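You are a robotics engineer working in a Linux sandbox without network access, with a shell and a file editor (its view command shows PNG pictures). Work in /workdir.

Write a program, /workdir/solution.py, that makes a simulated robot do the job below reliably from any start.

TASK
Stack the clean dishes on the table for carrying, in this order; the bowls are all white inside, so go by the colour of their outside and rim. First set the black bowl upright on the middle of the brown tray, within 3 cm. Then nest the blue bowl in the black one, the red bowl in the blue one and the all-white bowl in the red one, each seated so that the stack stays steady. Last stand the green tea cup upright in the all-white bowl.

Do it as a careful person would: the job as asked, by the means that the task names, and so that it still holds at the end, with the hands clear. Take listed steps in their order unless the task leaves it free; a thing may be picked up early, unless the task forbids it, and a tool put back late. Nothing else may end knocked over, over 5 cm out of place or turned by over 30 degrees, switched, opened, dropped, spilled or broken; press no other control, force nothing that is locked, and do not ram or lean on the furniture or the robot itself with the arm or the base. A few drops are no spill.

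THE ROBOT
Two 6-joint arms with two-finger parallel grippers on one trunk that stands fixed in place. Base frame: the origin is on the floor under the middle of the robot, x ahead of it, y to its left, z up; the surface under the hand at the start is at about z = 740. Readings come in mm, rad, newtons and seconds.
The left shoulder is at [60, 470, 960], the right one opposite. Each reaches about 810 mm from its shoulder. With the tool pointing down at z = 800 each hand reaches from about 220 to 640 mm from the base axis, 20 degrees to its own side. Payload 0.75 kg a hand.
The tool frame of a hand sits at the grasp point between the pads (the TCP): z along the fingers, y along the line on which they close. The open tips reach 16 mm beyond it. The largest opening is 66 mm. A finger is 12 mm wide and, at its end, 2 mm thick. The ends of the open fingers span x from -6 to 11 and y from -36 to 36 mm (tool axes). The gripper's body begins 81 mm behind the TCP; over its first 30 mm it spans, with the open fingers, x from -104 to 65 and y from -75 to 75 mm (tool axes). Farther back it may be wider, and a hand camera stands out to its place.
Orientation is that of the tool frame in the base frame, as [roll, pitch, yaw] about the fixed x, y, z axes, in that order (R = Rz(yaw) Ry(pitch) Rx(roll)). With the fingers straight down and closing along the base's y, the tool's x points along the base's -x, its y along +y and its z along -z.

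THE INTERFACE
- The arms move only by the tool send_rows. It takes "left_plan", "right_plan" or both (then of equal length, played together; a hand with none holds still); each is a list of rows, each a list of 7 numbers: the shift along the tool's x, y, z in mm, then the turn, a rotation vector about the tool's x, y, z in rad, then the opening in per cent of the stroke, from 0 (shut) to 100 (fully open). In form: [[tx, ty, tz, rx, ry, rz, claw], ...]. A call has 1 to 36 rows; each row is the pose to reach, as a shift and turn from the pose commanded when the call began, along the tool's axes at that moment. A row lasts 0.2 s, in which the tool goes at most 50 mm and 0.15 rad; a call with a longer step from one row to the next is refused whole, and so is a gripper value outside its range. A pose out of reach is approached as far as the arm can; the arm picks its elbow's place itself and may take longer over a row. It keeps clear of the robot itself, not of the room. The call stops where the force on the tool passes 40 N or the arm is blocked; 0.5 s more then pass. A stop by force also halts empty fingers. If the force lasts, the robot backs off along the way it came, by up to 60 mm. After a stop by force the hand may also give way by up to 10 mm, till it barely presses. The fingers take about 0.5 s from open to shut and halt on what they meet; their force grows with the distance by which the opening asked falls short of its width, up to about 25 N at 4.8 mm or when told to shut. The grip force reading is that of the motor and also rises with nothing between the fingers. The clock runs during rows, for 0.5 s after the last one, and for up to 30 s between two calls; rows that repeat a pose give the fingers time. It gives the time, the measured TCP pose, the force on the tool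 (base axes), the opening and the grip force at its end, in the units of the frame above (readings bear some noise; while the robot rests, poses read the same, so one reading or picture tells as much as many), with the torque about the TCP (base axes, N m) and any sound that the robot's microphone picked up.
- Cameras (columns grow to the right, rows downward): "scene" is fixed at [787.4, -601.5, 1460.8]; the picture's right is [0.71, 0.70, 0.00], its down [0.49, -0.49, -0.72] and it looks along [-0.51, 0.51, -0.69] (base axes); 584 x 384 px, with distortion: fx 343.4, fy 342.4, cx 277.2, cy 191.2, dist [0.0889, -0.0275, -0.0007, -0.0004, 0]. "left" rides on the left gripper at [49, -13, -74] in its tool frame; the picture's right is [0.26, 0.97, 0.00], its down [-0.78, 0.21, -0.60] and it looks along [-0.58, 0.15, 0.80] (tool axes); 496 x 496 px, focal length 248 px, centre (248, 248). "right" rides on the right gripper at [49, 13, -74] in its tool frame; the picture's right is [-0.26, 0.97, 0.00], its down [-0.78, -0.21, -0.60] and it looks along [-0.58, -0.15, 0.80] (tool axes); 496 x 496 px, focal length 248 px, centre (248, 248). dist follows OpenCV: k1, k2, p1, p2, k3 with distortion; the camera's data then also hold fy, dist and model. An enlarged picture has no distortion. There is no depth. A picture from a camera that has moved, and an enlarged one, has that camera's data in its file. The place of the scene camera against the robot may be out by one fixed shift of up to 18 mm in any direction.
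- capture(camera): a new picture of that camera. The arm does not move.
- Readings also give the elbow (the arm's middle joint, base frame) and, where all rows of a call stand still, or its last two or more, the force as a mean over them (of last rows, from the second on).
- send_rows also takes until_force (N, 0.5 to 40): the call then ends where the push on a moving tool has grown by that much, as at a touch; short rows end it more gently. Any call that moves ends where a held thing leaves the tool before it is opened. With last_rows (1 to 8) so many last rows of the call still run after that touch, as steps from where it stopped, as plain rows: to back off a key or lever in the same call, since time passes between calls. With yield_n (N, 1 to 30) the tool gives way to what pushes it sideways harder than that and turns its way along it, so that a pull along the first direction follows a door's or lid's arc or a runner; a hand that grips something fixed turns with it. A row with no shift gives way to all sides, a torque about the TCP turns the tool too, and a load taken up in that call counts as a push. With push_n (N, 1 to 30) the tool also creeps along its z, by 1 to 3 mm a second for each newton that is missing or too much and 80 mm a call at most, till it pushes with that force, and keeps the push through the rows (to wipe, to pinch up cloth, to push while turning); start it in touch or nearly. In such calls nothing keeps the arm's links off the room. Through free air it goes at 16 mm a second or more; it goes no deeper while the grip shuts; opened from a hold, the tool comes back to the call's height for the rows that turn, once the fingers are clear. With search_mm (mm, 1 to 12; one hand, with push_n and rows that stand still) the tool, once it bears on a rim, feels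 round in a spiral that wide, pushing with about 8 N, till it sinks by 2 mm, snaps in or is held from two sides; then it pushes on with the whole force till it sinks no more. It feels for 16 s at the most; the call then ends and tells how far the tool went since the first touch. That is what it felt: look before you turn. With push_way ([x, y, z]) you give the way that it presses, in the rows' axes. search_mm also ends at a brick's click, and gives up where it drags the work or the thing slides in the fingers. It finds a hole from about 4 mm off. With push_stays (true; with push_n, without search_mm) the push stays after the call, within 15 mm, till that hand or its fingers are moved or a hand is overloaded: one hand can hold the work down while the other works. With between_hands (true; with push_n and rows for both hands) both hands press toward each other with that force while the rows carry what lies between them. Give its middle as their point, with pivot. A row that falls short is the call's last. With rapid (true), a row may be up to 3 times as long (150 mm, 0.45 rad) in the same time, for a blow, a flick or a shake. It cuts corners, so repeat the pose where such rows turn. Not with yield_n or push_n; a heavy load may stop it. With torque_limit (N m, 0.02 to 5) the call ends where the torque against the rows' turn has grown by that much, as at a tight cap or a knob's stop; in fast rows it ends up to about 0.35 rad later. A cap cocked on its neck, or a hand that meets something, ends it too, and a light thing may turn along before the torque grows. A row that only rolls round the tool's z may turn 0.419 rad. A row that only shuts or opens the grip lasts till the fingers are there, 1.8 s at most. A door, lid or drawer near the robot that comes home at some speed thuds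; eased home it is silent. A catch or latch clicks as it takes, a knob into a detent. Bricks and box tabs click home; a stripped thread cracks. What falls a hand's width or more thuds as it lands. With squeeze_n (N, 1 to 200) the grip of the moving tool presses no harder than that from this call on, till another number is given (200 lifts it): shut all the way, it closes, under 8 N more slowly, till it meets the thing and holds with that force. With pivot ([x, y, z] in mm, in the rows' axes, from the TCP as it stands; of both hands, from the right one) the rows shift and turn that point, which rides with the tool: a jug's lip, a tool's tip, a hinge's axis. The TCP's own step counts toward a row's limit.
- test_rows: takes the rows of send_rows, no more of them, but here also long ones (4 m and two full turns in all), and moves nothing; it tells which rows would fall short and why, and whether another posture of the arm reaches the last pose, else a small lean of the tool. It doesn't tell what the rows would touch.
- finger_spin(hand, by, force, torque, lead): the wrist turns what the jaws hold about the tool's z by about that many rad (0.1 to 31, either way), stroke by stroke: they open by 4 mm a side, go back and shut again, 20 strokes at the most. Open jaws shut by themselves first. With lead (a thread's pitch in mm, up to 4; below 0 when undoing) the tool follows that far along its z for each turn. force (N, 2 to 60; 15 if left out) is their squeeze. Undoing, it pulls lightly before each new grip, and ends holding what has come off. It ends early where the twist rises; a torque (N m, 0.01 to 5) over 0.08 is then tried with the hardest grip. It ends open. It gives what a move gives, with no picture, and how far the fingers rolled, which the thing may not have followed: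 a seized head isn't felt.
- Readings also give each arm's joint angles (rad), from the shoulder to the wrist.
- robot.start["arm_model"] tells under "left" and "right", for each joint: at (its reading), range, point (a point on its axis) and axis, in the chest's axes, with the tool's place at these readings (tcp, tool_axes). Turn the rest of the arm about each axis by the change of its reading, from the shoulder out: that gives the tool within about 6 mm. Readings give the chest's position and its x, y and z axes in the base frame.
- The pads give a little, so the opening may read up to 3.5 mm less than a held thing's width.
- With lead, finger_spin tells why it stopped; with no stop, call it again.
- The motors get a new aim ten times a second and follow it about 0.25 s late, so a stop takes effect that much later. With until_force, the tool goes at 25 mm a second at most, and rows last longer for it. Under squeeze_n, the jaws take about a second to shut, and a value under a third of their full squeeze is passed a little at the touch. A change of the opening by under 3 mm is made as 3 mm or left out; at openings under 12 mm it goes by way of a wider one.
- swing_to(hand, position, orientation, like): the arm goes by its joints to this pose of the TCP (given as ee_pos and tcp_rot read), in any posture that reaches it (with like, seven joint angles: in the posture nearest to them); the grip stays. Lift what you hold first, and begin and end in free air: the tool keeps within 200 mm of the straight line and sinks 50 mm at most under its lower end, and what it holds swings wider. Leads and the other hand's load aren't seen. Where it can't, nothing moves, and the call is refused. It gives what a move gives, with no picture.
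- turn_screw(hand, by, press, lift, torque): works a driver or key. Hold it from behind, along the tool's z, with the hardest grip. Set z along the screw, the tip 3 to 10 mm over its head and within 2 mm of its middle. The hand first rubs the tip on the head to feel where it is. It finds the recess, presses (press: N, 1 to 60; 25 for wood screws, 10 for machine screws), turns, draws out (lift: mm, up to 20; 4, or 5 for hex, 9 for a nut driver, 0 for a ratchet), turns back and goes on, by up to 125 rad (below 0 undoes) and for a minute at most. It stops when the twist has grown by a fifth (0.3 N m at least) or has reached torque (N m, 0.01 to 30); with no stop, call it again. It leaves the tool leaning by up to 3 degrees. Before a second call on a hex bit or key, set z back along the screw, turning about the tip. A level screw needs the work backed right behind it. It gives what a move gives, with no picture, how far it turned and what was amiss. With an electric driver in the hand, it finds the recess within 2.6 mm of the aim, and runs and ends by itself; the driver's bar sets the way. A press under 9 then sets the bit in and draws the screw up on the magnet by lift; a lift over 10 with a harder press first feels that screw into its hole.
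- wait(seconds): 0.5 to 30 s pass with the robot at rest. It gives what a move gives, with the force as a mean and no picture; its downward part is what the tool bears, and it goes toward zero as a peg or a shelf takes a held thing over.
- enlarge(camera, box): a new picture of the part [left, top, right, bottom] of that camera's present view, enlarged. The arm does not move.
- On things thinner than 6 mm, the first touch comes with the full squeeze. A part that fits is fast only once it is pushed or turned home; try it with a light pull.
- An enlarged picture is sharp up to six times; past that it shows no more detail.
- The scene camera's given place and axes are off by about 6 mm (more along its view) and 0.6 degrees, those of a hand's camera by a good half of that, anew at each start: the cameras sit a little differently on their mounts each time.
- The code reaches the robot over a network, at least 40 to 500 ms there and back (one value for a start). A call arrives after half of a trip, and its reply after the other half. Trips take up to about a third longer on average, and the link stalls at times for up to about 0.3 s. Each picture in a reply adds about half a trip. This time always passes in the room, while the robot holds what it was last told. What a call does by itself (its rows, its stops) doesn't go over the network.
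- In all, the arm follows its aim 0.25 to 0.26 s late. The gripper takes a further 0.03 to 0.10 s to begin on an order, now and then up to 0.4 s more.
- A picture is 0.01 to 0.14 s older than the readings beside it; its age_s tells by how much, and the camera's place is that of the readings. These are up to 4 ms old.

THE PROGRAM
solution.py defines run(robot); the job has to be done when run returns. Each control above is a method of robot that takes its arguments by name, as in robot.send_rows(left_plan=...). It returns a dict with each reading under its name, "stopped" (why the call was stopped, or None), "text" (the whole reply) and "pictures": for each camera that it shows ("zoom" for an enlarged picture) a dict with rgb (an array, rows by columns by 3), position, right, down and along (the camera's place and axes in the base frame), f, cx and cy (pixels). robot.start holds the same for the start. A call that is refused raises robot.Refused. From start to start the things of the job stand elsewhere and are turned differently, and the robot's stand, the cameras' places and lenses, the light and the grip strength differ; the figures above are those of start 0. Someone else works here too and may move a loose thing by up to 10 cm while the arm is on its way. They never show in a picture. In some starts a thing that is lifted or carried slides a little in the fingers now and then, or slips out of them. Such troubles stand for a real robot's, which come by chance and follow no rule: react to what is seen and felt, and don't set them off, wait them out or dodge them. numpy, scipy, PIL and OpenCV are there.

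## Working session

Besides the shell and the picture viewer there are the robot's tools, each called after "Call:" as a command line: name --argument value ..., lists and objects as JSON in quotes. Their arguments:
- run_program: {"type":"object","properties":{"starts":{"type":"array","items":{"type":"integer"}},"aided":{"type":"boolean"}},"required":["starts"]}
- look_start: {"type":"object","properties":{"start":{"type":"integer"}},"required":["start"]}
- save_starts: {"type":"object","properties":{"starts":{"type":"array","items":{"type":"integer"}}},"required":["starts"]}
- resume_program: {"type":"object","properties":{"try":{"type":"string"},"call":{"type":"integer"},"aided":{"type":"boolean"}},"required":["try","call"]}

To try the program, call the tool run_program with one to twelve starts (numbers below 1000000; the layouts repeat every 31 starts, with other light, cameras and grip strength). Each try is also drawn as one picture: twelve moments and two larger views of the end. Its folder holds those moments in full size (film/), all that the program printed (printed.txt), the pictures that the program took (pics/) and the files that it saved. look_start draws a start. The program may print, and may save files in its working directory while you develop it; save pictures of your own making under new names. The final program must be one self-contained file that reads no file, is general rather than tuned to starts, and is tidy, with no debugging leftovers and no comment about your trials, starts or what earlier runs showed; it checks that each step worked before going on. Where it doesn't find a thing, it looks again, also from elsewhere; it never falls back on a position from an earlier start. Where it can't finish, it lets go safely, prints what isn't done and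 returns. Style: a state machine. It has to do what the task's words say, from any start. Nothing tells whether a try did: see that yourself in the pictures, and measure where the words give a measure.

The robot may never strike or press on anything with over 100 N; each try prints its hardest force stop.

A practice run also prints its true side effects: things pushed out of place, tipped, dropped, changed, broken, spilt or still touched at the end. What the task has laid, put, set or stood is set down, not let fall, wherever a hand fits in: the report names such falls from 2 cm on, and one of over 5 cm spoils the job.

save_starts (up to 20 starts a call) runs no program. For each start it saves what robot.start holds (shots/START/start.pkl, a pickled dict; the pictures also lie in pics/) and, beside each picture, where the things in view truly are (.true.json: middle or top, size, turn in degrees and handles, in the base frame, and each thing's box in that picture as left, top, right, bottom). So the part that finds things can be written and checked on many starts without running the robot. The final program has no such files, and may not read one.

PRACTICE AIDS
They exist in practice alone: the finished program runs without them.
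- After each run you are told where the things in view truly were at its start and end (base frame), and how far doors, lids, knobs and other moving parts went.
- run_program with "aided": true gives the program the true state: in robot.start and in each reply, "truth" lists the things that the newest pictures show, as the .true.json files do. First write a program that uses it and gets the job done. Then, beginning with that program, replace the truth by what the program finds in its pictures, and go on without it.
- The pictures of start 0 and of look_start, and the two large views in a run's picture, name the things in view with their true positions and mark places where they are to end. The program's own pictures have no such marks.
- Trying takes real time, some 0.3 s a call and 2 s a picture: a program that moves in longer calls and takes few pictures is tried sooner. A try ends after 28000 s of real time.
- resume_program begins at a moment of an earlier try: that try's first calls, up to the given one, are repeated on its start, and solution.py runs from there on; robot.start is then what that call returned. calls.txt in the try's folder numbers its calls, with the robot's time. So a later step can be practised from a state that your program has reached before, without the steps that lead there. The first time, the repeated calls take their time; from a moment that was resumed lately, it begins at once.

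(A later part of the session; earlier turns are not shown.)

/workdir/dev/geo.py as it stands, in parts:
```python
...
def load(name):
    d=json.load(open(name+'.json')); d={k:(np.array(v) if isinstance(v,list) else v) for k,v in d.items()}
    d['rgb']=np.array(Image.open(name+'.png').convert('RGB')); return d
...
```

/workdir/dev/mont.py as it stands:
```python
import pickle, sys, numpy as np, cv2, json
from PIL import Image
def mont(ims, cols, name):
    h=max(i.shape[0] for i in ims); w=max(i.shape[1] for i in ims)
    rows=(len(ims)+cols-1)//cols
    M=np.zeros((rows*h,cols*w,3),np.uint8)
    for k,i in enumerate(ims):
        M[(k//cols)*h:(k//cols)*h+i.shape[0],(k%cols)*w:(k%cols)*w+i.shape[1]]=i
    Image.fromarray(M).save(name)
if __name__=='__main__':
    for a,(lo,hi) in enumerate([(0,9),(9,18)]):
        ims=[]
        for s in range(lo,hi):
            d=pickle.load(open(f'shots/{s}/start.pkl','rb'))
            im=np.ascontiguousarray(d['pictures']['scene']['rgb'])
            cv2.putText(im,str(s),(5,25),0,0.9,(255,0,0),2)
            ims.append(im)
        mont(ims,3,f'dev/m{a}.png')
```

Call:
run_program --starts '[0,1,2,4,5,6,8,12,13,14,15,17]' --aided true

```text
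start 0: the program ran to its end; ended at 4 s after 7 calls; force stops 0; side effects: none; picture: runs/005_start0/film.png
truly, at the start (base frame, mm): rice bowl middle [258.0, 183.0, 771.0], turned -6.0 degrees; guest room tray middle [336.0, -81.0, 750.0], turned -87.0 degrees; rice bowl middle [310.0, -345.0, 771.0], turned 21.0 degrees; rice bowl middle [443.0, 195.0, 771.0], turned 141.0 degrees; rice bowl middle [555.0, -348.0, 771.0], turned -180.0 degrees; tea cup middle [595.0, -159.0, 778.0], turned -111.0 degrees; drink can middle [670.0, 150.0, 801.0], turned -60.0 degrees
truly, at the end (base frame, mm): rice bowl middle [258.0, 183.0, 771.0], turned -6.0 degrees; guest room tray middle [336.0, -81.0, 750.0], turned -87.0 degrees; rice bowl middle [310.0, -345.0, 771.0], turned 21.0 degrees; rice bowl middle [443.0, 195.0, 771.0], turned 141.0 degrees; rice bowl middle [555.0, -348.0, 771.0], turned -180.0 degrees; tea cup middle [595.0, -159.0, 778.0], turned -111.0 degrees; drink can middle [670.0, 150.0, 801.0], turned -60.0 degrees

start 1: the program ran to its end; ended at 1 s after 6 calls; force stops 0; side effects: none; picture: runs/005_start1/film.png
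truly, at the start (base frame, mm): rice bowl middle [244.0, 105.0, 771.0], turned -162.0 degrees; guest room tray middle [350.0, -142.0, 750.0], turned -90.0 degrees; rice bowl middle [320.0, -395.0, 771.0], turned 13.0 degrees; rice bowl middle [384.0, 106.0, 771.0], turned 142.0 degrees; rice bowl middle [559.0, -391.0, 771.0], turned 54.0 degrees; tea cup middle [607.0, -228.0, 778.0], turned -8.0 degrees
truly, at the end (base frame, mm): rice bowl middle [244.0, 105.0, 771.0], turned -162.0 degrees; guest room tray middle [350.0, -142.0, 750.0], turned -90.0 degrees; rice bowl middle [320.0, -395.0, 771.0], turned 13.0 degrees; rice bowl middle [384.0, 106.0, 771.0], turned 142.0 degrees; rice bowl middle [559.0, -391.0, 771.0], turned 54.0 degrees; tea cup middle [607.0, -228.0, 778.0], turned -8.0 degrees

start 2: the program ran to its end; ended at 1 s after 7 calls; force stops 0; side effects: none; picture: runs/005_start2/film.png
truly, at the start (base frame, mm): rice bowl middle [275.0, 237.0, 771.0], turned -141.0 degrees; guest room tray middle [358.0, -52.0, 750.0], turned -94.0 degrees; rice bowl middle [334.0, -349.0, 771.0], turned 76.0 degrees; rice bowl middle [468.0, 229.0, 771.0], turned -143.0 degrees; rice bowl middle [511.0, -300.0, 771.0], turned 75.0 degrees; tea cup middle [620.0, -117.0, 778.0], turned 78.0 degrees; drink can middle [720.0, 150.0, 801.0], turned -60.0 degrees
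truly, at the end (base frame, mm): rice bowl middle [275.0, 237.0, 771.0], turned -141.0 degrees; guest room tray middle [358.0, -52.0, 750.0], turned -94.0 degrees; rice bowl middle [334.0, -349.0, 771.0], turned 76.0 degrees; rice bowl middle [468.0, 229.0, 771.0], turned -143.0 degrees; rice bowl middle [511.0, -300.0, 771.0], turned 75.0 degrees; tea cup middle [620.0, -117.0, 778.0], turned 78.0 degrees; drink can middle [720.0, 150.0, 801.0], turned -60.0 degrees

start 4: the program ran to its end; ended at 1 s after 6 calls; force stops 0; side effects: none; picture: runs/005_start4/film.png
truly, at the start (base frame, mm): rice bowl middle [315.0, 346.0, 771.0], turned -174.0 degrees; guest room tray middle [325.0, 47.0, 750.0], turned -93.0 degrees; rice bowl middle [310.0, -235.0, 771.0], turned -79.0 degrees; rice bowl middle [614.0, 279.0, 771.0], turned 131.0 degrees; rice bowl middle [492.0, -206.0, 771.0], turned -20.0 degrees; tea cup middle [576.0, 104.0, 778.0], turned -89.0 degrees
truly, at the end (base frame, mm): rice bowl middle [315.0, 346.0, 771.0], turned -174.0 degrees; guest room tray middle [325.0, 47.0, 750.0], turned -93.0 degrees; rice bowl middle [310.0, -235.0, 771.0], turned -79.0 degrees; rice bowl middle [614.0, 279.0, 771.0], turned 131.0 degrees; rice bowl middle [492.0, -206.0, 771.0], turned -20.0 degrees; tea cup middle [576.0, 104.0, 778.0], turned -89.0 degrees

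start 5: the program ran to its end; ended at 3 s after 6 calls; force stops 0; side effects: none; picture: runs/005_start5/film.png
truly, at the start (base frame, mm): rice bowl middle [263.0, 190.0, 771.0], turned -86.0 degrees; guest room tray middle [319.0, -100.0, 750.0], turned -90.0 degrees; rice bowl middle [288.0, -339.0, 771.0], turned 69.0 degrees; rice bowl middle [425.0, 168.0, 771.0], turned -46.0 degrees; rice bowl middle [477.0, -393.0, 771.0], turned -19.0 degrees; tea cup middle [618.0, -172.0, 778.0], turned 108.0 degrees; drink can middle [720.0, 100.0, 801.0], turned -60.0 degrees
truly, at the end (base frame, mm): rice bowl middle [263.0, 190.0, 771.0], turned -86.0 degrees; guest room tray middle [319.0, -100.0, 750.0], turned -90.0 degrees; rice bowl middle [288.0, -339.0, 771.0], turned 69.0 degrees; rice bowl middle [425.0, 168.0, 771.0], turned -46.0 degrees; rice bowl middle [477.0, -393.0, 771.0], turned -19.0 degrees; tea cup middle [618.0, -172.0, 778.0], turned 108.0 degrees; drink can middle [720.0, 100.0, 801.0], turned -60.0 degrees

start 6: the program ran to its end; ended at 3 s after 6 calls; force stops 0; side effects: none; picture: runs/005_start6/film.png
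truly, at the start (base frame, mm): rice bowl middle [276.0, 376.0, 771.0], turned 63.0 degrees; guest room tray middle [318.0, 100.0, 750.0], turned -90.0 degrees; rice bowl middle [283.0, -185.0, 771.0], turned 123.0 degrees; rice bowl middle [565.0, 275.0, 771.0], turned 155.0 degrees; rice bowl middle [506.0, -26.0, 771.0], turned -65.0 degrees; tea cup middle [583.0, 132.0, 778.0], turned 153.0 degrees; drink can middle [720.0, 300.0, 801.0], turned -60.0 degrees; desk bell middle [718.0, -160.0, 771.0], turned -90.0 degrees
truly, at the end (base frame, mm): rice bowl middle [276.0, 376.0, 771.0], turned 63.0 degrees; guest room tray middle [318.0, 100.0, 750.0], turned -90.0 degrees; rice bowl middle [283.0, -185.0, 771.0], turned 123.0 degrees; rice bowl middle [565.0, 275.0, 771.0], turned 155.0 degrees; rice bowl middle [506.0, -26.0, 771.0], turned -65.0 degrees; tea cup middle [583.0, 132.0, 778.0], turned 153.0 degrees; drink can middle [720.0, 300.0, 801.0], turned -60.0 degrees; desk bell middle [718.0, -160.0, 771.0], turned -90.0 degrees

start 8: the program ran to its end; ended at 1 s after 7 calls; force stops 0; side effects: none; picture: runs/005_start8/film.png
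truly, at the start (base frame, mm): rice bowl middle [303.0, 398.0, 771.0], turned -83.0 degrees; guest room tray middle [359.0, 174.0, 750.0], turned 8.0 degrees; rice bowl middle [329.0, -124.0, 771.0], turned -2.0 degrees; rice bowl middle [533.0, 402.0, 771.0], turned -166.0 degrees; rice bowl middle [597.0, -151.0, 771.0], turned 80.0 degrees; tea cup middle [677.0, 191.0, 778.0], turned 126.0 degrees; drink can middle [670.0, 350.0, 801.0], turned -60.0 degrees
truly, at the end (base frame, mm): rice bowl middle [303.0, 398.0, 771.0], turned -83.0 degrees; guest room tray middle [359.0, 174.0, 750.0], turned 8.0 degrees; rice bowl middle [329.0, -124.0, 771.0], turned -2.0 degrees; rice bowl middle [533.0, 402.0, 771.0], turned -166.0 degrees; rice bowl middle [597.0, -151.0, 771.0], turned 80.0 degrees; tea cup middle [677.0, 191.0, 778.0], turned 126.0 degrees; drink can middle [670.0, 350.0, 801.0], turned -60.0 degrees

start 12: the program ran to its end; ended at 2 s after 7 calls; force stops 0; side effects: none; picture: runs/005_start12/film.png
truly, at the start (base frame, mm): rice bowl middle [300.0, 219.0, 771.0], turned 77.0 degrees; guest room tray middle [314.0, -38.0, 750.0], turned -82.0 degrees; rice bowl middle [313.0, -323.0, 771.0], turned 26.0 degrees; rice bowl middle [541.0, 119.0, 771.0], turned -172.0 degrees; rice bowl middle [571.0, -281.0, 771.0], turned 90.0 degrees; tea cup middle [590.0, -154.0, 778.0], turned 71.0 degrees; drink can middle [720.0, 150.0, 801.0], turned -60.0 degrees
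truly, at the end (base frame, mm): rice bowl middle [300.0, 219.0, 771.0], turned 77.0 degrees; guest room tray middle [314.0, -38.0, 750.0], turned -82.0 degrees; rice bowl middle [313.0, -323.0, 771.0], turned 26.0 degrees; rice bowl middle [541.0, 119.0, 771.0], turned -172.0 degrees; rice bowl middle [571.0, -281.0, 771.0], turned 90.0 degrees; tea cup middle [590.0, -154.0, 778.0], turned 71.0 degrees; drink can middle [720.0, 150.0, 801.0], turned -60.0 degrees

start 13: the program ran to its end; ended at 2 s after 6 calls; force stops 0; side effects: none; picture: runs/005_start13/film.png
truly, at the start (base frame, mm): rice bowl middle [285.0, 187.0, 771.0], turned -166.0 degrees; guest room tray middle [303.0, -50.0, 750.0], turned -90.0 degrees; rice bowl middle [322.0, -330.0, 771.0], turned -178.0 degrees; rice bowl middle [494.0, 163.0, 771.0], turned -177.0 degrees; rice bowl middle [498.0, -252.0, 771.0], turned 179.0 degrees; tea cup middle [539.0, 45.0, 778.0], turned -168.0 degrees; desk bell middle [703.0, -310.0, 771.0], turned -90.0 degrees; drink can middle [720.0, 150.0, 801.0], turned -60.0 degrees
truly, at the end (base frame, mm): rice bowl middle [285.0, 187.0, 771.0], turned -166.0 degrees; guest room tray middle [303.0, -50.0, 750.0], turned -90.0 degrees; rice bowl middle [322.0, -330.0, 771.0], turned -178.0 degrees; rice bowl middle [494.0, 163.0, 771.0], turned -177.0 degrees; rice bowl middle [498.0, -252.0, 771.0], turned 179.0 degrees; tea cup middle [539.0, 45.0, 778.0], turned -168.0 degrees; desk bell middle [703.0, -310.0, 771.0], turned -90.0 degrees; drink can middle [720.0, 150.0, 801.0], turned -60.0 degrees

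start 14: the program ran to its end; ended at 3 s after 6 calls; force stops 0; side effects: none; picture: runs/005_start14/film.png
truly, at the start (base frame, mm): rice bowl middle [373.0, 331.0, 771.0], turned 6.0 degrees; guest room tray middle [320.0, 100.0, 750.0], turned -90.0 degrees; rice bowl middle [299.0, -197.0, 771.0], turned 1.0 degrees; rice bowl middle [543.0, 323.0, 771.0], turned 29.0 degrees; rice bowl middle [496.0, -161.0, 771.0], turned -37.0 degrees; tea cup middle [563.0, 48.0, 778.0], turned -94.0 degrees; desk bell middle [720.0, -160.0, 771.0], turned -90.0 degrees
truly, at the end (base frame, mm): rice bowl middle [373.0, 331.0, 771.0], turned 6.0 degrees; guest room tray middle [320.0, 100.0, 750.0], turned -90.0 degrees; rice bowl middle [299.0, -197.0, 771.0], turned 1.0 degrees; rice bowl middle [543.0, 323.0, 771.0], turned 29.0 degrees; rice bowl middle [496.0, -161.0, 771.0], turned -37.0 degrees; tea cup middle [563.0, 48.0, 778.0], turned -94.0 degrees; desk bell middle [720.0, -160.0, 771.0], turned -90.0 degrees

start 15: the program ran to its end; ended at 3 s after 6 calls; force stops 0; side effects: none; picture: runs/005_start15/film.png
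truly, at the start (base frame, mm): rice bowl middle [277.0, 264.0, 771.0], turned -133.0 degrees; guest room tray middle [313.0, 14.0, 750.0], turned -173.0 degrees; rice bowl middle [251.0, -226.0, 771.0], turned 7.0 degrees; rice bowl middle [430.0, 235.0, 771.0], turned -3.0 degrees; rice bowl middle [490.0, -217.0, 771.0], turned -71.0 degrees; tea cup middle [530.0, 62.0, 778.0], turned 11.0 degrees
truly, at the end (base frame, mm): rice bowl middle [277.0, 264.0, 771.0], turned -133.0 degrees; guest room tray middle [313.0, 14.0, 750.0], turned -173.0 degrees; rice bowl middle [251.0, -226.0, 771.0], turned 7.0 degrees; rice bowl middle [430.0, 235.0, 771.0], turned -3.0 degrees; rice bowl middle [490.0, -217.0, 771.0], turned -71.0 degrees; tea cup middle [530.0, 62.0, 778.0], turned 11.0 degrees

start 17: the program ran to its end; ended at 1 s after 7 calls; force stops 0; side effects: none; picture: runs/005_start17/film.png
truly, at the start (base frame, mm): rice bowl middle [322.0, 329.0, 771.0], turned -40.0 degrees; guest room tray middle [358.0, 36.0, 750.0], turned -4.0 degrees; rice bowl middle [341.0, -188.0, 771.0], turned -140.0 degrees; rice bowl middle [519.0, 309.0, 771.0], turned 38.0 degrees; rice bowl middle [583.0, -187.0, 771.0], turned -15.0 degrees; tea cup middle [626.0, 131.0, 778.0], turned -135.0 degrees; drink can middle [720.0, 300.0, 801.0], turned -60.0 degrees
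truly, at the end (base frame, mm): rice bowl middle [322.0, 329.0, 771.0], turned -40.0 degrees; guest room tray middle [358.0, 36.0, 750.0], turned -4.0 degrees; rice bowl middle [341.0, -188.0, 771.0], turned -140.0 degrees; rice bowl middle [519.0, 309.0, 771.0], turned 38.0 degrees; rice bowl middle [583.0, -187.0, 771.0], turned -15.0 degrees; tea cup middle [626.0, 131.0, 778.0], turned -135.0 degrees; drink can middle [720.0, 300.0, 801.0], turned -60.0 degrees
```

```bash
cd /workdir; python3 - <<'E'
import sys,glob; sys.path.insert(0,'dev')
from mont import *
ims=[];tr=[]
for s in [0,1,2,4,5,6,8,12,13,14,15,17]:
    st,Z=pickle.load(open(f'runs/005_start{s}/zooms.pkl','rb'))
    row=[cv2.resize(z['rgb'][:384,100:484],(160,160),interpolation=cv2.INTER_AREA) for th,z in Z if th['name'] in('rice bowl','tea cup')]
    ims+=row
    tr+=[z['rgb'][:384] for th,z in Z if 'tray' in th['name']]
mont(ims,10,'dev/m.png'); mont([tr[i] for i in (0,1,3,5,8,9)],3,'dev/m1.png')
E
```

```text
(no output)
```

View /workdir/dev/m.png

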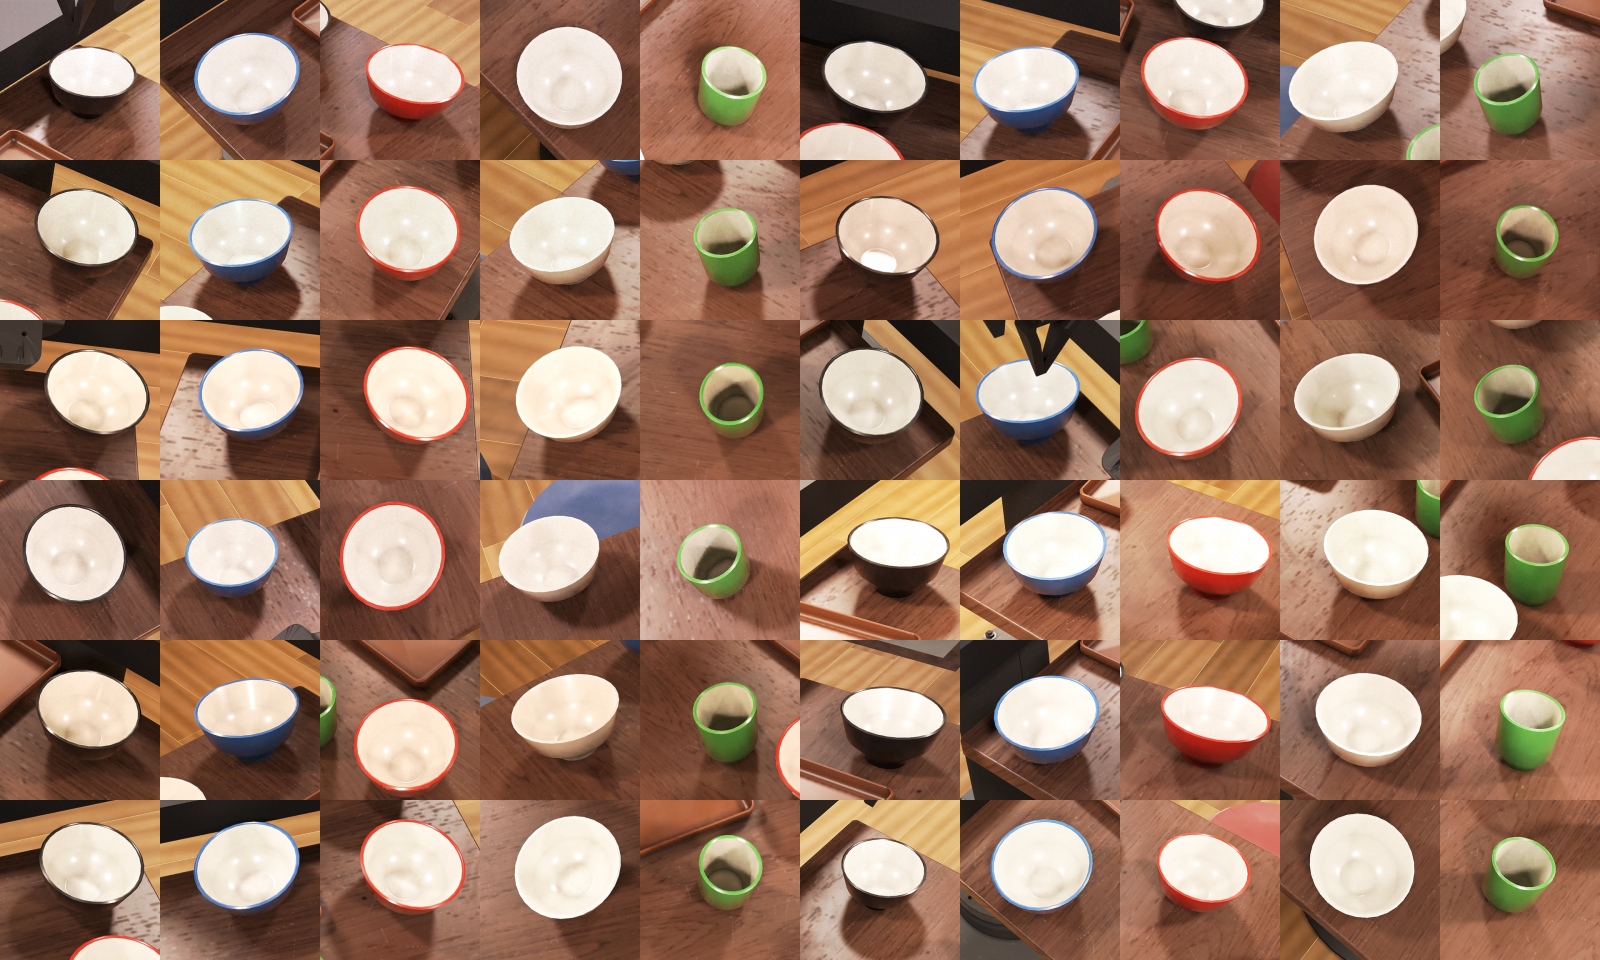

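View /workdir/dev/m1.png

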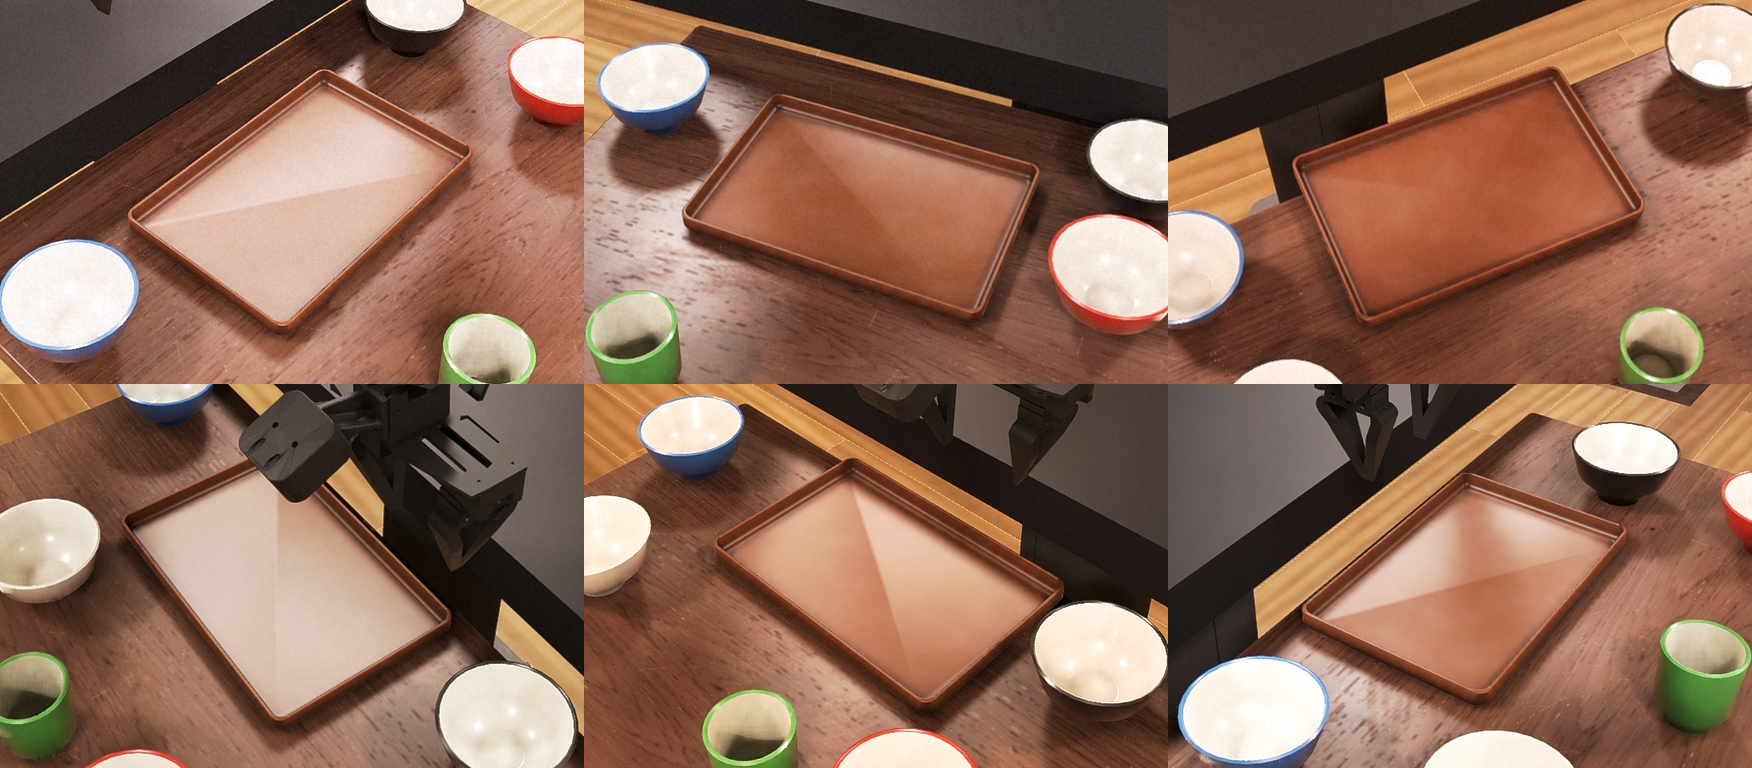

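```bash
cd /workdir; mkdir -p src; cat > src/a_head.py <<'E'
"""Stack four bowls on the middle of a tray and stand a tea cup in the top one.

Each dish is pinched by its rim.  The hand's own camera guides the grip, and the other
hand's camera watches the dish and the stack while it is lowered.  Lengths are in mm.
"""
from dataclasses import dataclass, replace

import cv2
import numpy as np
from scipy.ndimage import gaussian_filter, map_coordinates, maximum_filter
from scipy.optimize import least_squares
from scipy.spatial.transform import Rotation

UP = np.array([0.0, 0.0, 1.0])
TABLE_Z = 740.0
TABLE_MIDDLE = np.array([480.0, 0.0, TABLE_Z])
TABLE_REACH = 560.0
TRAY_HALF = np.array([148.0, 98.0])
TRAY_HEIGHT = 20.0
TRAY_FLOOR = 6.5


@dataclass(frozen=True)
class Dish:
    """A round dish: its measures and how it is held."""
    name: str
    colour: str
    height: float = 60.5
    outer: float = 57.7        # radii of the rim
    inner: float = 54.3
    lean: float = 0.28         # of the wall below the rim, from upright (rad)
    bite: float = 12.0         # how far the fingertips go below the rim

    @property
    def is_cup(self):
        return self.colour == "green"

    @property
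    def edge(self):
        """Radius of the rim's edge that shows best."""
        return self.outer if self.colour == "white" else self.inner


BLACK = Dish("black bowl", "black")
BLUE = Dish("blue bowl", "blue")
RED = Dish("red bowl", "red")
WHITE = Dish("all-white bowl", "white")
CUP = Dish("green tea cup", "green", height=74.5, outer=34.8, inner=31.0, lean=0.05, bite=18.0)
ORDER = (BLACK, BLUE, RED, WHITE, CUP)


# ---------------------------------------------------------------- geometry

def unit(v):
    return v / np.maximum(np.linalg.norm(v, axis=-1, keepdims=True), 1e-9)


def length(v):
    return float(np.linalg.norm(v))


def turn(vector):
    return Rotation.from_rotvec(vector).as_matrix()


def turn_vector(matrix):
    return Rotation.from_matrix(matrix).as_rotvec()


def angle_between(a, b):
    return float(np.arctan2(length(np.cross(a, b)), np.dot(a, b)))


def turn_onto(a, b):
    """The shortest rotation that takes direction a to direction b."""
    return turn(unit(np.cross(a, b)) * angle_between(a, b))


def heading(azimuth):
    return np.array([np.cos(azimuth), np.sin(azimuth), 0.0])


def azimuth_of(v):
    return float(np.arctan2(v[1], v[0]))


def spokes(normal, count):
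    """Unit vectors evenly round the normal."""
    a = np.linspace(0, 2 * np.pi, count, endpoint=False)
    return np.c_[np.cos(a), np.sin(a), 0 * a] @ turn_onto(UP, normal).T


@dataclass
class Pose:
    pos: np.ndarray
    rot: np.ndarray

    def __matmul__(self, other):
        return Pose(self.pos + self.rot @ other.pos, self.rot @ other.rot)

    def inverse(self):
        return Pose(-self.rot.T @ self.pos, self.rot.T)

    def shifted(self, by):
        return Pose(self.pos + by, self.rot)

    def turned(self, rot, pivot):
        return Pose(pivot + rot @ (self.pos - pivot), rot @ self.rot)


@dataclass
class Rim:
    """A dish's rim: its middle, its axis and the share of it that was seen."""
    centre: np.ndarray
    normal: np.ndarray
    seen: float = 0.0

    def through(self, pose):
        return Rim(pose.pos + pose.rot @ self.centre, pose.rot @ self.normal, self.seen)


@dataclass
class Tray:
    """The middle of the tray's rim and the heading of its long side."""
    centre: np.ndarray
    yaw: float


E
cat > src/b_vision.py <<'E'
# ---------------------------------------------------------------- seeing

class View:
    """A picture with its camera."""

    def __init__(self, picture, shift=0.0):
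        self.rgb = picture["rgb"].astype(np.float32)
        self.pos = np.asarray(picture["position"], float) + shift
        u, _, vt = np.linalg.svd([picture["right"], picture["down"], picture["along"]])
        self.axes = u @ vt
        self.focal = np.array([picture["f"], picture.get("fy", picture["f"])])
        self.middle = np.array([picture["cx"], picture["cy"]]) - 0.5
        self.dist = picture.get("dist", np.zeros(5))
        self.size = np.array(self.rgb.shape[1::-1])
        red, green, blue = np.moveaxis(self.rgb, 2, 0)
        self.pale = gaussian_filter(self.rgb.min(2), 0.6)
        self.green = gaussian_filter(green - np.maximum(red, blue), 0.8)
        self.white = float(np.percentile(self.pale, 99.3))

    def project(self, points):
        d = (points - self.pos) @ self.axes.T
        x, y = np.moveaxis(d[..., :2] / np.maximum(d[..., 2:], 1.0), -1, 0)
        k1, k2, p1, p2, k3 = self.dist
        r2 = np.minimum(x * x + y * y, 2.0)
        s = 1 + r2 * (k1 + r2 * (k2 + r2 * k3))
        bent = np.stack([x * s + 2 * p1 * x * y + p2 * (r2 + 2 * x * x),
                         y * s + 2 * p2 * x * y + p1 * (r2 + 2 * y * y)], -1)
        return bent * self.focal + self.middle

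    def scale(self, point):
        """Pixels to a millimetre at that point."""
        return self.focal[0] / max((point - self.pos) @ self.axes[2], 30.0)

    def shows(self, pixels, margin=0.0):
        return np.all((pixels >= margin) & (pixels <= self.size - 1 - margin), axis=-1)

    def sample(self, image, pixels):
        where = [pixels[..., 1], pixels[..., 0]]
        if image.ndim == 2:
            return map_coordinates(image, where, order=1, mode="nearest")
        return np.stack([self.sample(image[..., c], pixels) for c in range(image.shape[2])], -1)

    def plane(self, centre, normal, reach, step):
        """A square grid of points on a plane, and where the picture shows them."""
        ticks = np.arange(-round(reach / step), round(reach / step) + 1) * step
        axes = turn_onto(UP, normal)
        points = centre + ticks[:, None, None] * axes[:, 0] + ticks[None, :, None] * axes[:, 1]
        return points, self.project(points)

    def normals(self, points, tangents, outward):
        """Where a curve shows, and its normals there toward the outward side."""
        pixels = self.project(points)
        along = unit(self.project(points + tangents) - pixels)
        across = np.c_[along[:, 1], -along[:, 0]]
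        side = np.sum(across * (self.project(points + outward) - pixels), axis=1, keepdims=True)
        return pixels, np.where(side < 0, -across, across)

    def falls(self, image, pixels, normals, window):
        """The steepest fall of the image along each normal: its place and its depth."""
        offsets = np.linspace(-window, window, 2 * int(np.ceil(window * 3)) + 1)
        line = pixels[:, None] + normals[:, None] * offsets[:, None]
        step = normals[:, None] * 1.1
        fall = self.sample(image, line - step) - self.sample(image, line + step)
        fall *= self.shows(line, 2)
        best = np.argmax(fall * (1 - 0.25 * (offsets / window) ** 2), axis=1)
        rows = np.arange(len(pixels))
        inner = (best > 0) & (best < len(offsets) - 1)
        return line[rows, best], fall[rows, best] * inner


def peaks(score, apart, least, most):
    """Indices of the highest local maxima."""
    found = np.argwhere((score == maximum_filter(score, int(apart))) & (score > least))
    return [tuple(i) for i in sorted(found, key=lambda i: -score[tuple(i)])[:most]]


def ring_mean(image, inner, outer):
    n = int(np.ceil(outer))
    radius = np.hypot(*np.mgrid[-n:n + 1, -n:n + 1])
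    ring = np.clip(np.minimum(radius - inner, outer - radius) + 0.5, 0, 1).astype(np.float32)
    return cv2.filter2D(image.astype(np.float32), -1, ring / ring.sum(), borderType=cv2.BORDER_CONSTANT)


def rim_guesses(view, dish, near, reach, most=6):
    """Rough places, the likeliest first, where a rim like this dish's may lie within reach of near."""
    step = dish.edge / 20
    points, pixels = view.plane(near.centre, near.normal, reach + 1.6 * dish.edge, step)
    shown = view.shows(pixels)
    if dish.is_cup:
        mark = np.clip((view.sample(view.green, pixels) + 8) / 25, 0, 1) * shown
    else:
        mark = np.clip((view.sample(view.pale, pixels) / view.white - 0.5) / 0.25, 0, 1) * shown
    sizes = np.array([0.82, 0.88, 0.94, 1.0, 1.06, 1.13, 1.2])
    scores = []
    for r in 20 * sizes:
        if dish.is_cup:
            scores.append(ring_mean(mark, r, 1.14 * r) - ring_mean(mark, 0.5 * r, 0.92 * r))
        else:
            scores.append(ring_mean(mark, 0.75 * r, 0.97 * r) - ring_mean(mark, 1.03 * r, 1.22 * r))
    scores = np.array(scores) * (np.linalg.norm(points - near.centre, axis=-1) <= reach)
    size = sizes[scores.argmax(0)]
    return [Rim(view.pos + (points[i] - view.pos) / size[i], near.normal)
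            for i in peaks(scores.max(0), 9, 0.2, most)]


def rim_edges(view, dish, rim, window, count=144):
    """Edge points near the rim's outline, their normals and whether each can be the rim's."""
    out = spokes(rim.normal, count)
    points = rim.centre + dish.edge * out
    pixels, normals = view.normals(points, np.cross(rim.normal, out), out)
    if dish.is_cup:
        edges, fall = view.falls(-view.green, pixels, normals, window)
        return edges, normals, (fall > 9) & (view.sample(view.green, edges + 1.5 * normals) > 2)
    edges, fall = view.falls(view.pale, pixels, normals, window)
    inside = view.sample(view.rgb, edges - 2.5 * normals)
    good = (fall > 0.07 * view.white) & (inside.min(1) > 0.45 * view.white) & (inside.min(1) > 0.62 * inside.max(1))
    if dish.colour == "white":
        # Where the white outer wall shows below the rim, its lower outline is the stronger edge.
        wall = out * np.cos(dish.lean) - rim.normal * np.sin(dish.lean)
        facing = np.sum(wall * unit(view.pos - points), axis=1)
        good &= (facing < 0.02) | (facing * 22 * view.scale(rim.centre) > 2 * window + 2)
    return edges, normals, good


def fit_rim(view, dish, guess, slack=0.2, first=9.0):
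    """Fit the rim's circle to the picture; slack is how far its axis may be from the guess's (rad)."""
    rim = guess
    across = spokes(guess.normal, 4)[:2]
    x = np.r_[guess.centre, 0.0, 0.0]
    scale = view.scale(guess.centre) * dish.edge / BLACK.edge
    count = 144
    start = spokes(guess.normal, count)

    def unpack(x):
        return Rim(x[:3], unit(guess.normal + x[3:] @ across))

    for window in np.maximum(np.array([first, first, first / 2, 2.5, 1.5, 1.2]) * scale, 2.0):
        edges, normals, good = rim_edges(view, dish, rim, window, count)
        if good.sum() < count / 8:
            return None
        start = spokes(rim.normal, count)[good]
        was = rim.normal

        def misfit(x):
            now = unpack(x)
            pixels = view.project(now.centre + dish.edge * start @ turn_onto(was, now.normal).T)
            return np.sum((pixels - edges[good]) * normals[good], axis=1)

        soft = max(0.15 * window, 0.35)
        x = least_squares(lambda x: np.r_[misfit(x), soft * x[3:] / slack, soft * (x[:3] - guess.centre) / 60],
                          x, loss="cauchy", f_scale=soft, x_scale=[1, 1, 1, 0.02, 0.02], max_nfev=12).x
        rim = unpack(x)
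    rim.seen = float(np.sum(np.abs(misfit(x)) < max(0.45 * scale, 0.6))) / count
    return rim


def rim_colours(view, dish, rim):
    """Colours on the far part of a bowl's rim and just beyond it, against the bowl's white inside."""
    out = spokes(rim.normal, 72)
    toward = unit(view.pos - rim.centre)
    out = out[(out @ toward < 0.25) & view.shows(view.project(rim.centre + 64 * out), 1)]
    inside, band, beyond = (view.sample(view.rgb, view.project(rim.centre + (dish.edge + r) * out))
                            for r in (-4.0, 1.8, 6.5))
    clear = inside.min(1) > 0.5 * view.white
    if clear.sum() < 6:
        return None
    white = np.median(inside[clear], axis=0)
    return band[clear] / white, beyond[clear] / white


def tray_outline(tray, step=6.0):
    """Points along the straight parts of the tray's rim, with tangents and outward directions."""
    points, tangents, outward = [], [], []
    for side in range(4):
        out, along = heading(tray.yaw + side * np.pi / 2), heading(tray.yaw + (side + 1) * np.pi / 2)
        half = TRAY_HALF[1 - side % 2] - 14
        for s in np.linspace(-half, half, int(2 * half / step)):
            points.append(tray.centre + TRAY_HALF[side % 2] * out + s * along)
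            tangents.append(along)
            outward.append(out)
    return np.array(points), np.array(tangents), np.array(outward)


def tray_guesses(view, centre, reach, most=3):
    """Places where four straight edges form the tray's rectangle, the likeliest first."""
    step = 3.0
    points, pixels = view.plane(centre, UP, reach + 190, step)
    blur = max(0.4 * step * view.scale(centre), 0.5)
    flat = view.sample(gaussian_filter(np.log(view.rgb + 25), (blur, blur, 0)), pixels)
    shown = cv2.erode(view.shows(pixels).astype(np.uint8), np.ones((3, 3)))
    gx, gy = np.gradient(flat, axis=(0, 1))
    xx, yy, xy = (np.sum(a * b, -1) for a, b in ((gx, gx), (gy, gy), (gx, gy)))
    weight = shown / (xx + yy + 0.006)
    cos2, sin2 = (gaussian_filter(v * weight, 1.2) for v in (xx - yy, 2 * xy))
    size = flat.shape[0]
    middle = (size - 1) / 2
    long, short = (int(round(v / step)) for v in TRAY_HALF)
    yaws = np.radians(np.arange(0, 180, 3))
    scores = []
    for yaw in yaws:
        warp = cv2.getRotationMatrix2D((middle, middle), -np.degrees(yaw), 1)
        aligned = cv2.warpAffine(cos2 * np.cos(2 * yaw) + sin2 * np.sin(2 * yaw), warp, (size, size))
        ends = np.sqrt(np.maximum(cv2.blur(aligned, (2 * short - 5, 1)), 0) + 0.02)
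        sides = np.sqrt(np.maximum(cv2.blur(-aligned, (1, 2 * long - 5)), 0) + 0.02)
        score = (np.roll(ends, long, 0) + np.roll(ends, -long, 0) + np.roll(sides, short, 1) + np.roll(sides, -short, 1)) / 4
        scores.append(cv2.warpAffine(score, warp, (size, size), flags=cv2.INTER_LINEAR | cv2.WARP_INVERSE_MAP))
    scores = np.array(scores)
    brown = (flat[..., 0] > flat[..., 1] + 0.03) & (flat[..., 0] > np.log(110))
    allowed = (np.linalg.norm(points - centre, axis=-1) <= reach) & (ring_mean(brown, -1, short - 3) > 0.3)
    best = scores.max(0) * allowed
    return [Tray(points[i], yaws[scores[(slice(None), *i)].argmax()]) for i in peaks(best, 15, 0.4, most)]


def fit_tray(view, guess):
    """Fit the tray's rim, a thin bright ridge; gives the tray and the share of the rim that was seen."""
    red = gaussian_filter(np.log(view.rgb[..., 0] + 25), 0.6)
    scale = view.scale(guess.centre)
    x = np.r_[guess.centre, guess.yaw]
    for window in (12.0, 8.0, 4.0, 2.5):
        points, _, outward = tray_outline(Tray(x[:3], x[3]))
        offsets = np.arange(-window, window + 0.1, 0.5)
        line = points[:, None] + outward[:, None] * offsets[:, None]
        wide = outward[:, None] * max(3.5, 1.6 / scale)
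        top, inside, outside = (view.sample(red, view.project(line + k * wide)) for k in (0, -1, 1))
        ridge = (top - np.maximum(inside, outside)) * view.shows(view.project(line), 3)
        ridge = gaussian_filter(np.clip(ridge, -0.1, 0.2), (1.0, 0))
        pick = ridge.argmax(1)
        good = ridge.max(1) > 0.025
        if good.sum() < 20:
            return guess, 0.0
        marks = view.project(line[np.arange(len(line)), pick])[good]
        _, normals = view.normals(*(v[good] for v in tray_outline(Tray(x[:3], x[3]))))

        def misfit(x):
            return np.sum((view.project(tray_outline(Tray(x[:3], x[3]))[0][good]) - marks) * normals, axis=1) / scale

        x = least_squares(lambda x: np.r_[misfit(x), (x[2] - guess.centre[2]) / 15], x, loss="cauchy",
                          f_scale=0.2 * window, x_scale=[1, 1, 1, 0.01], max_nfev=10).x
    return Tray(x[:3], x[3]), float(np.sum(np.abs(misfit(x)) < 1.2)) / len(good)


E
cat > dev/t1.py <<'E'
import sys,pickle,time,json
exec(open('src/a_head.py').read()+open('src/b_vision.py').read())
np.set_printoptions(precision=2, suppress=True, linewidth=200)
C=[];S=[]
for s in [0,1,2,4,5,6,8,12,13,14,15,17]:
    st,Z=pickle.load(open(f'runs/005_start{s}/zooms.pkl','rb'))
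    bowls=[BLACK,BLUE,RED,WHITE]; out=[]; P=[]
    for th,z in Z:
        v=View(z); c=np.array(th['centre']); c[2]=th['foot_top_z'][1]
        if 'tray' in th['name']:
            g=tray_guesses(v,c+[10,10,0],60); t,seen=fit_tray(v,g[0]); out.append(f'tray {t.centre-c} {(np.degrees(t.yaw)-th["yaw"]+90)%180-90:.1f} {seen:.2f}'); continue
        d=bowls.pop(0) if 'bowl' in th['name'] else CUP
        if 'can' in th['name']: c=v.pos+(c-[0,0,20]-v.pos)*(v.pos[2]-815)/(v.pos[2]-842)
        rs=[fit_rim(v,d,g) for g in rim_guesses(v,d,Rim(c,UP),60,2)]; rs=[r for r in rs if r]
        if not rs: out.append(th['name']+' none'); continue
        r=max(rs,key=lambda r:r.seen)
        if 'can' in th['name']: out.append(f'can {r.seen:.2f}'); continue
        out.append(f'{d.colour} {(r.centre-c).round(0)} {np.degrees(angle_between(r.normal,UP)):.1f} {r.seen:.2f}')
        P.append((c-[0,0,.5],r.centre,v.pos,r.normal))
        if d is not CUP:
            b,o=rim_colours(v,d,r); C.append((d.colour,np.median(b,0),np.median(np.abs(b-o).max(1))))
    print(s,' | '.join(out))
    P=np.array(P)
    f=least_squares(lambda x:np.r_[((P[:,1]-P[0,2])*x[6:,None]@turn(x[:3]).T+P[0,2]+x[3:6]-P[:,0]).ravel(),x[:3]*10],np.r_[np.zeros(6),np.ones(5)])
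    S.append(np.r_[f.x[6:]*[d.edge for d in ORDER],np.abs(f.fun).max()])
print(np.array(S).mean(0),np.array(S).std(0))
for c in ('black','blue','red','white'):
    a=np.array([np.r_[b,o] for k,b,o in C if k==c]); print(c,a.min(0),a.max(0))
E
time python3 dev/t1.py
```

```text
0 black [8. 9. 5.] 0.2 0.82 | tray [ 6.57 11.12  3.91] -0.5 0.56 | blue [13.  6. 11.] 2.2 0.69 | red [ 8. 10.  4.] 0.2 0.83 | white [7. 6. 9.] 0.2 0.78 | green [7. 8. 6.] 0.3 0.95 | can 0.39
1 black [ 9. -9.  3.] 0.3 0.92 | tray [ 8.58 -8.15 -0.85] 0.5 0.80 | blue [13. -9.  1.] 0.5 0.86 | red [ 9. -8.  4.] 0.2 0.97 | white [15. -5.  6.] 0.6 0.93 | green [11. -8.  4.] 0.5 0.96
2 black [-14.  -2.   1.] 0.9 0.94 | tray [-52.07 -33.35 -67.35] 0.9 0.81 | blue [-4. -1.  0.] 0.6 0.83 | red [-14.   0.  -1.] 0.8 0.99 | white [-2.  5.  3.] 0.7 0.92 | green [-9.  1. -3.] 0.6 0.99 | can 0.35
4 black [-5. 11. -7.] 0.6 0.93 | tray [-21.42  13.76 -41.94] 0.5 0.66 | blue [-1.  9. -1.] 3.8 0.68 | red [-4. 10. -8.] 0.3 1.00 | white [-2.  9. -0.] 0.5 0.88 | green [-4. 10. -6.] 0.6 0.96
5 black [-6. 14.  5.] 0.9 1.00 | tray [-5.27 12.94  7.08] -0.4 1.00 | blue [-7. 13.  6.] 0.9 0.89 | red [-6. 14.  3.] 0.7 1.00 | white [-4. 14.  9.] 0.6 0.89 | green [-6. 12.  3.] 0.1 0.97
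6 black [  6. -11.   2.] 0.3 1.00 | tray [6.21 1.75 0.  ] 0.2 0.38 | blue [  9. -11.   3.] 0.2 0.72 | red [  7. -11.   2.] 0.1 1.00 | white [ 9. -6.  7.] 0.1 0.93 | green [  8. -11.   4.] 0.2 0.99
8 black [ 4. -9. -0.] 0.2 1.00 | tray [  0.99 -29.45 -55.07] 0.8 0.62 | blue [ 7. -8.  2.] 0.1 0.93 | red [ 5. -8. -0.] 0.1 1.00 | white [ 7. -4.  6.] 0.1 0.92 | green [ 6. -8.  2.] 0.6 0.97 | can 0.29
12 black [11. 17. 11.] 0.3 0.76 | tray [10.7  -1.33  6.92] -0.2 0.43 | blue [29. -8. 35.] 1.7 0.67 | red [11. 16. 10.] 0.3 0.78 | white [11. 10. 12.] 0.2 0.93 | green [10. 14.  9.] 0.6 0.97 | can 0.31
13 black [-10.   0.   4.] 0.7 0.91 | tray [-11.91   2.15   8.11] -2.2 0.32 | blue [-12.   1.   4.] 0.2 0.80 | red [-10.  -1.   3.] 0.5 1.00 | white [-11.   2.   6.] 0.4 0.94 | green [-10.  -2.   5.] 0.4 0.97
14 black [8. 8. 1.] 0.5 0.81 | tray [ 20.03 -12.8    0.  ] -0.6 0.49 | blue [4. 7. 2.] 0.3 0.89 | red [9. 7. 2.] 0.6 0.80 | white [6. 3. 7.] 0.5 0.92 | green [6. 4. 5.] 0.9 0.94
15 black [-11.  13.   7.] 0.7 0.97 | tray [-24.52  14.67 -29.07] 0.3 0.72 | blue [-10.  12.   7.] 0.8 0.95 | red [-10.  13.   6.] 0.6 0.99 | white [-7. 13. 11.] 0.4 0.86 | green [-9. 13.  8.] 0.3 0.96
17 black [-9. 17. -2.] 0.4 0.91 | tray [-23.95  49.51 -72.69] -0.7 0.64 | blue [-3. 11. 11.] 3.6 0.69 | red [-9. 16. -4.] 0.5 0.97 | white [-10.  13.   1.] 0.2 1.00 | green [-9. 15. -2.] 0.1 0.97 | can 0.38
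[54.15 54.6  54.09 57.95 30.95  0.29] [0.09 0.56 0.08 0.14 0.07 0.12]
black [0.26 0.23 0.21 0.19] [0.49 0.38 0.33 0.52]
blue [0.39 0.29 0.3  0.26] [0.52 0.73 0.95 0.8 ]
red [0.91 0.31 0.25 0.19] [0.98 0.47 0.38 0.63]
white [0.31 0.2  0.16 0.02] [0.74 0.54 0.61 0.04]
real	0m6.627s
user	0m6.530s
sys	0m0.180s
```

```bash
cd /workdir; cat > dev/t2.py <<'E'
import sys,pickle
exec(open('src/a_head.py').read()+open('src/b_vision.py').read())
from PIL import Image
rows=[]
for s in [0,2,4,5,6,12,14,17]:
    st,Z=pickle.load(open(f'runs/005_start{s}/zooms.pkl','rb'))
    th,z=Z[0]; v=View(z); c=np.array(th['centre']); c[2]=800.5
    off=fit_rim(v,BLACK,rim_guesses(v,BLACK,Rim(c,UP),60)[0]).centre-c
    th,z=[a for a in Z if 'tray' in a[0]['name']][0]; v=View(z); c=np.array(th['centre']); c[2]=760; c+=off
    row=[]
    for side in range(4):
        yaw=np.radians(th['yaw']); out,al=heading(yaw+side*np.pi/2),heading(yaw+(side+1)*np.pi/2)
        X=c+(np.array([150,100])[side%2]+np.arange(-35,35,.2))[None,:,None]*out+np.linspace(-60,60,90)[:,None,None]*al
        im=v.sample(v.rgb,v.project(X)).astype(np.uint8); im[:12,175]=(0,255,0)
        d=v.pos-X[45,175]; cv2.putText(im,'%.2f'%((d@out)/d[2]),(3,85),0,.6,(0,255,255),2); im[:,-3:]=255; im[-2:]=255
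        row.append(((d@out)/d[2],im))
    rows.append(np.hstack([r[1] for r in sorted(row,key=lambda r:r[0])]))
Image.fromarray(np.vstack(rows)).save('dev/m.png')
E
python3 dev/t2.py
```

```text
(no output)
```

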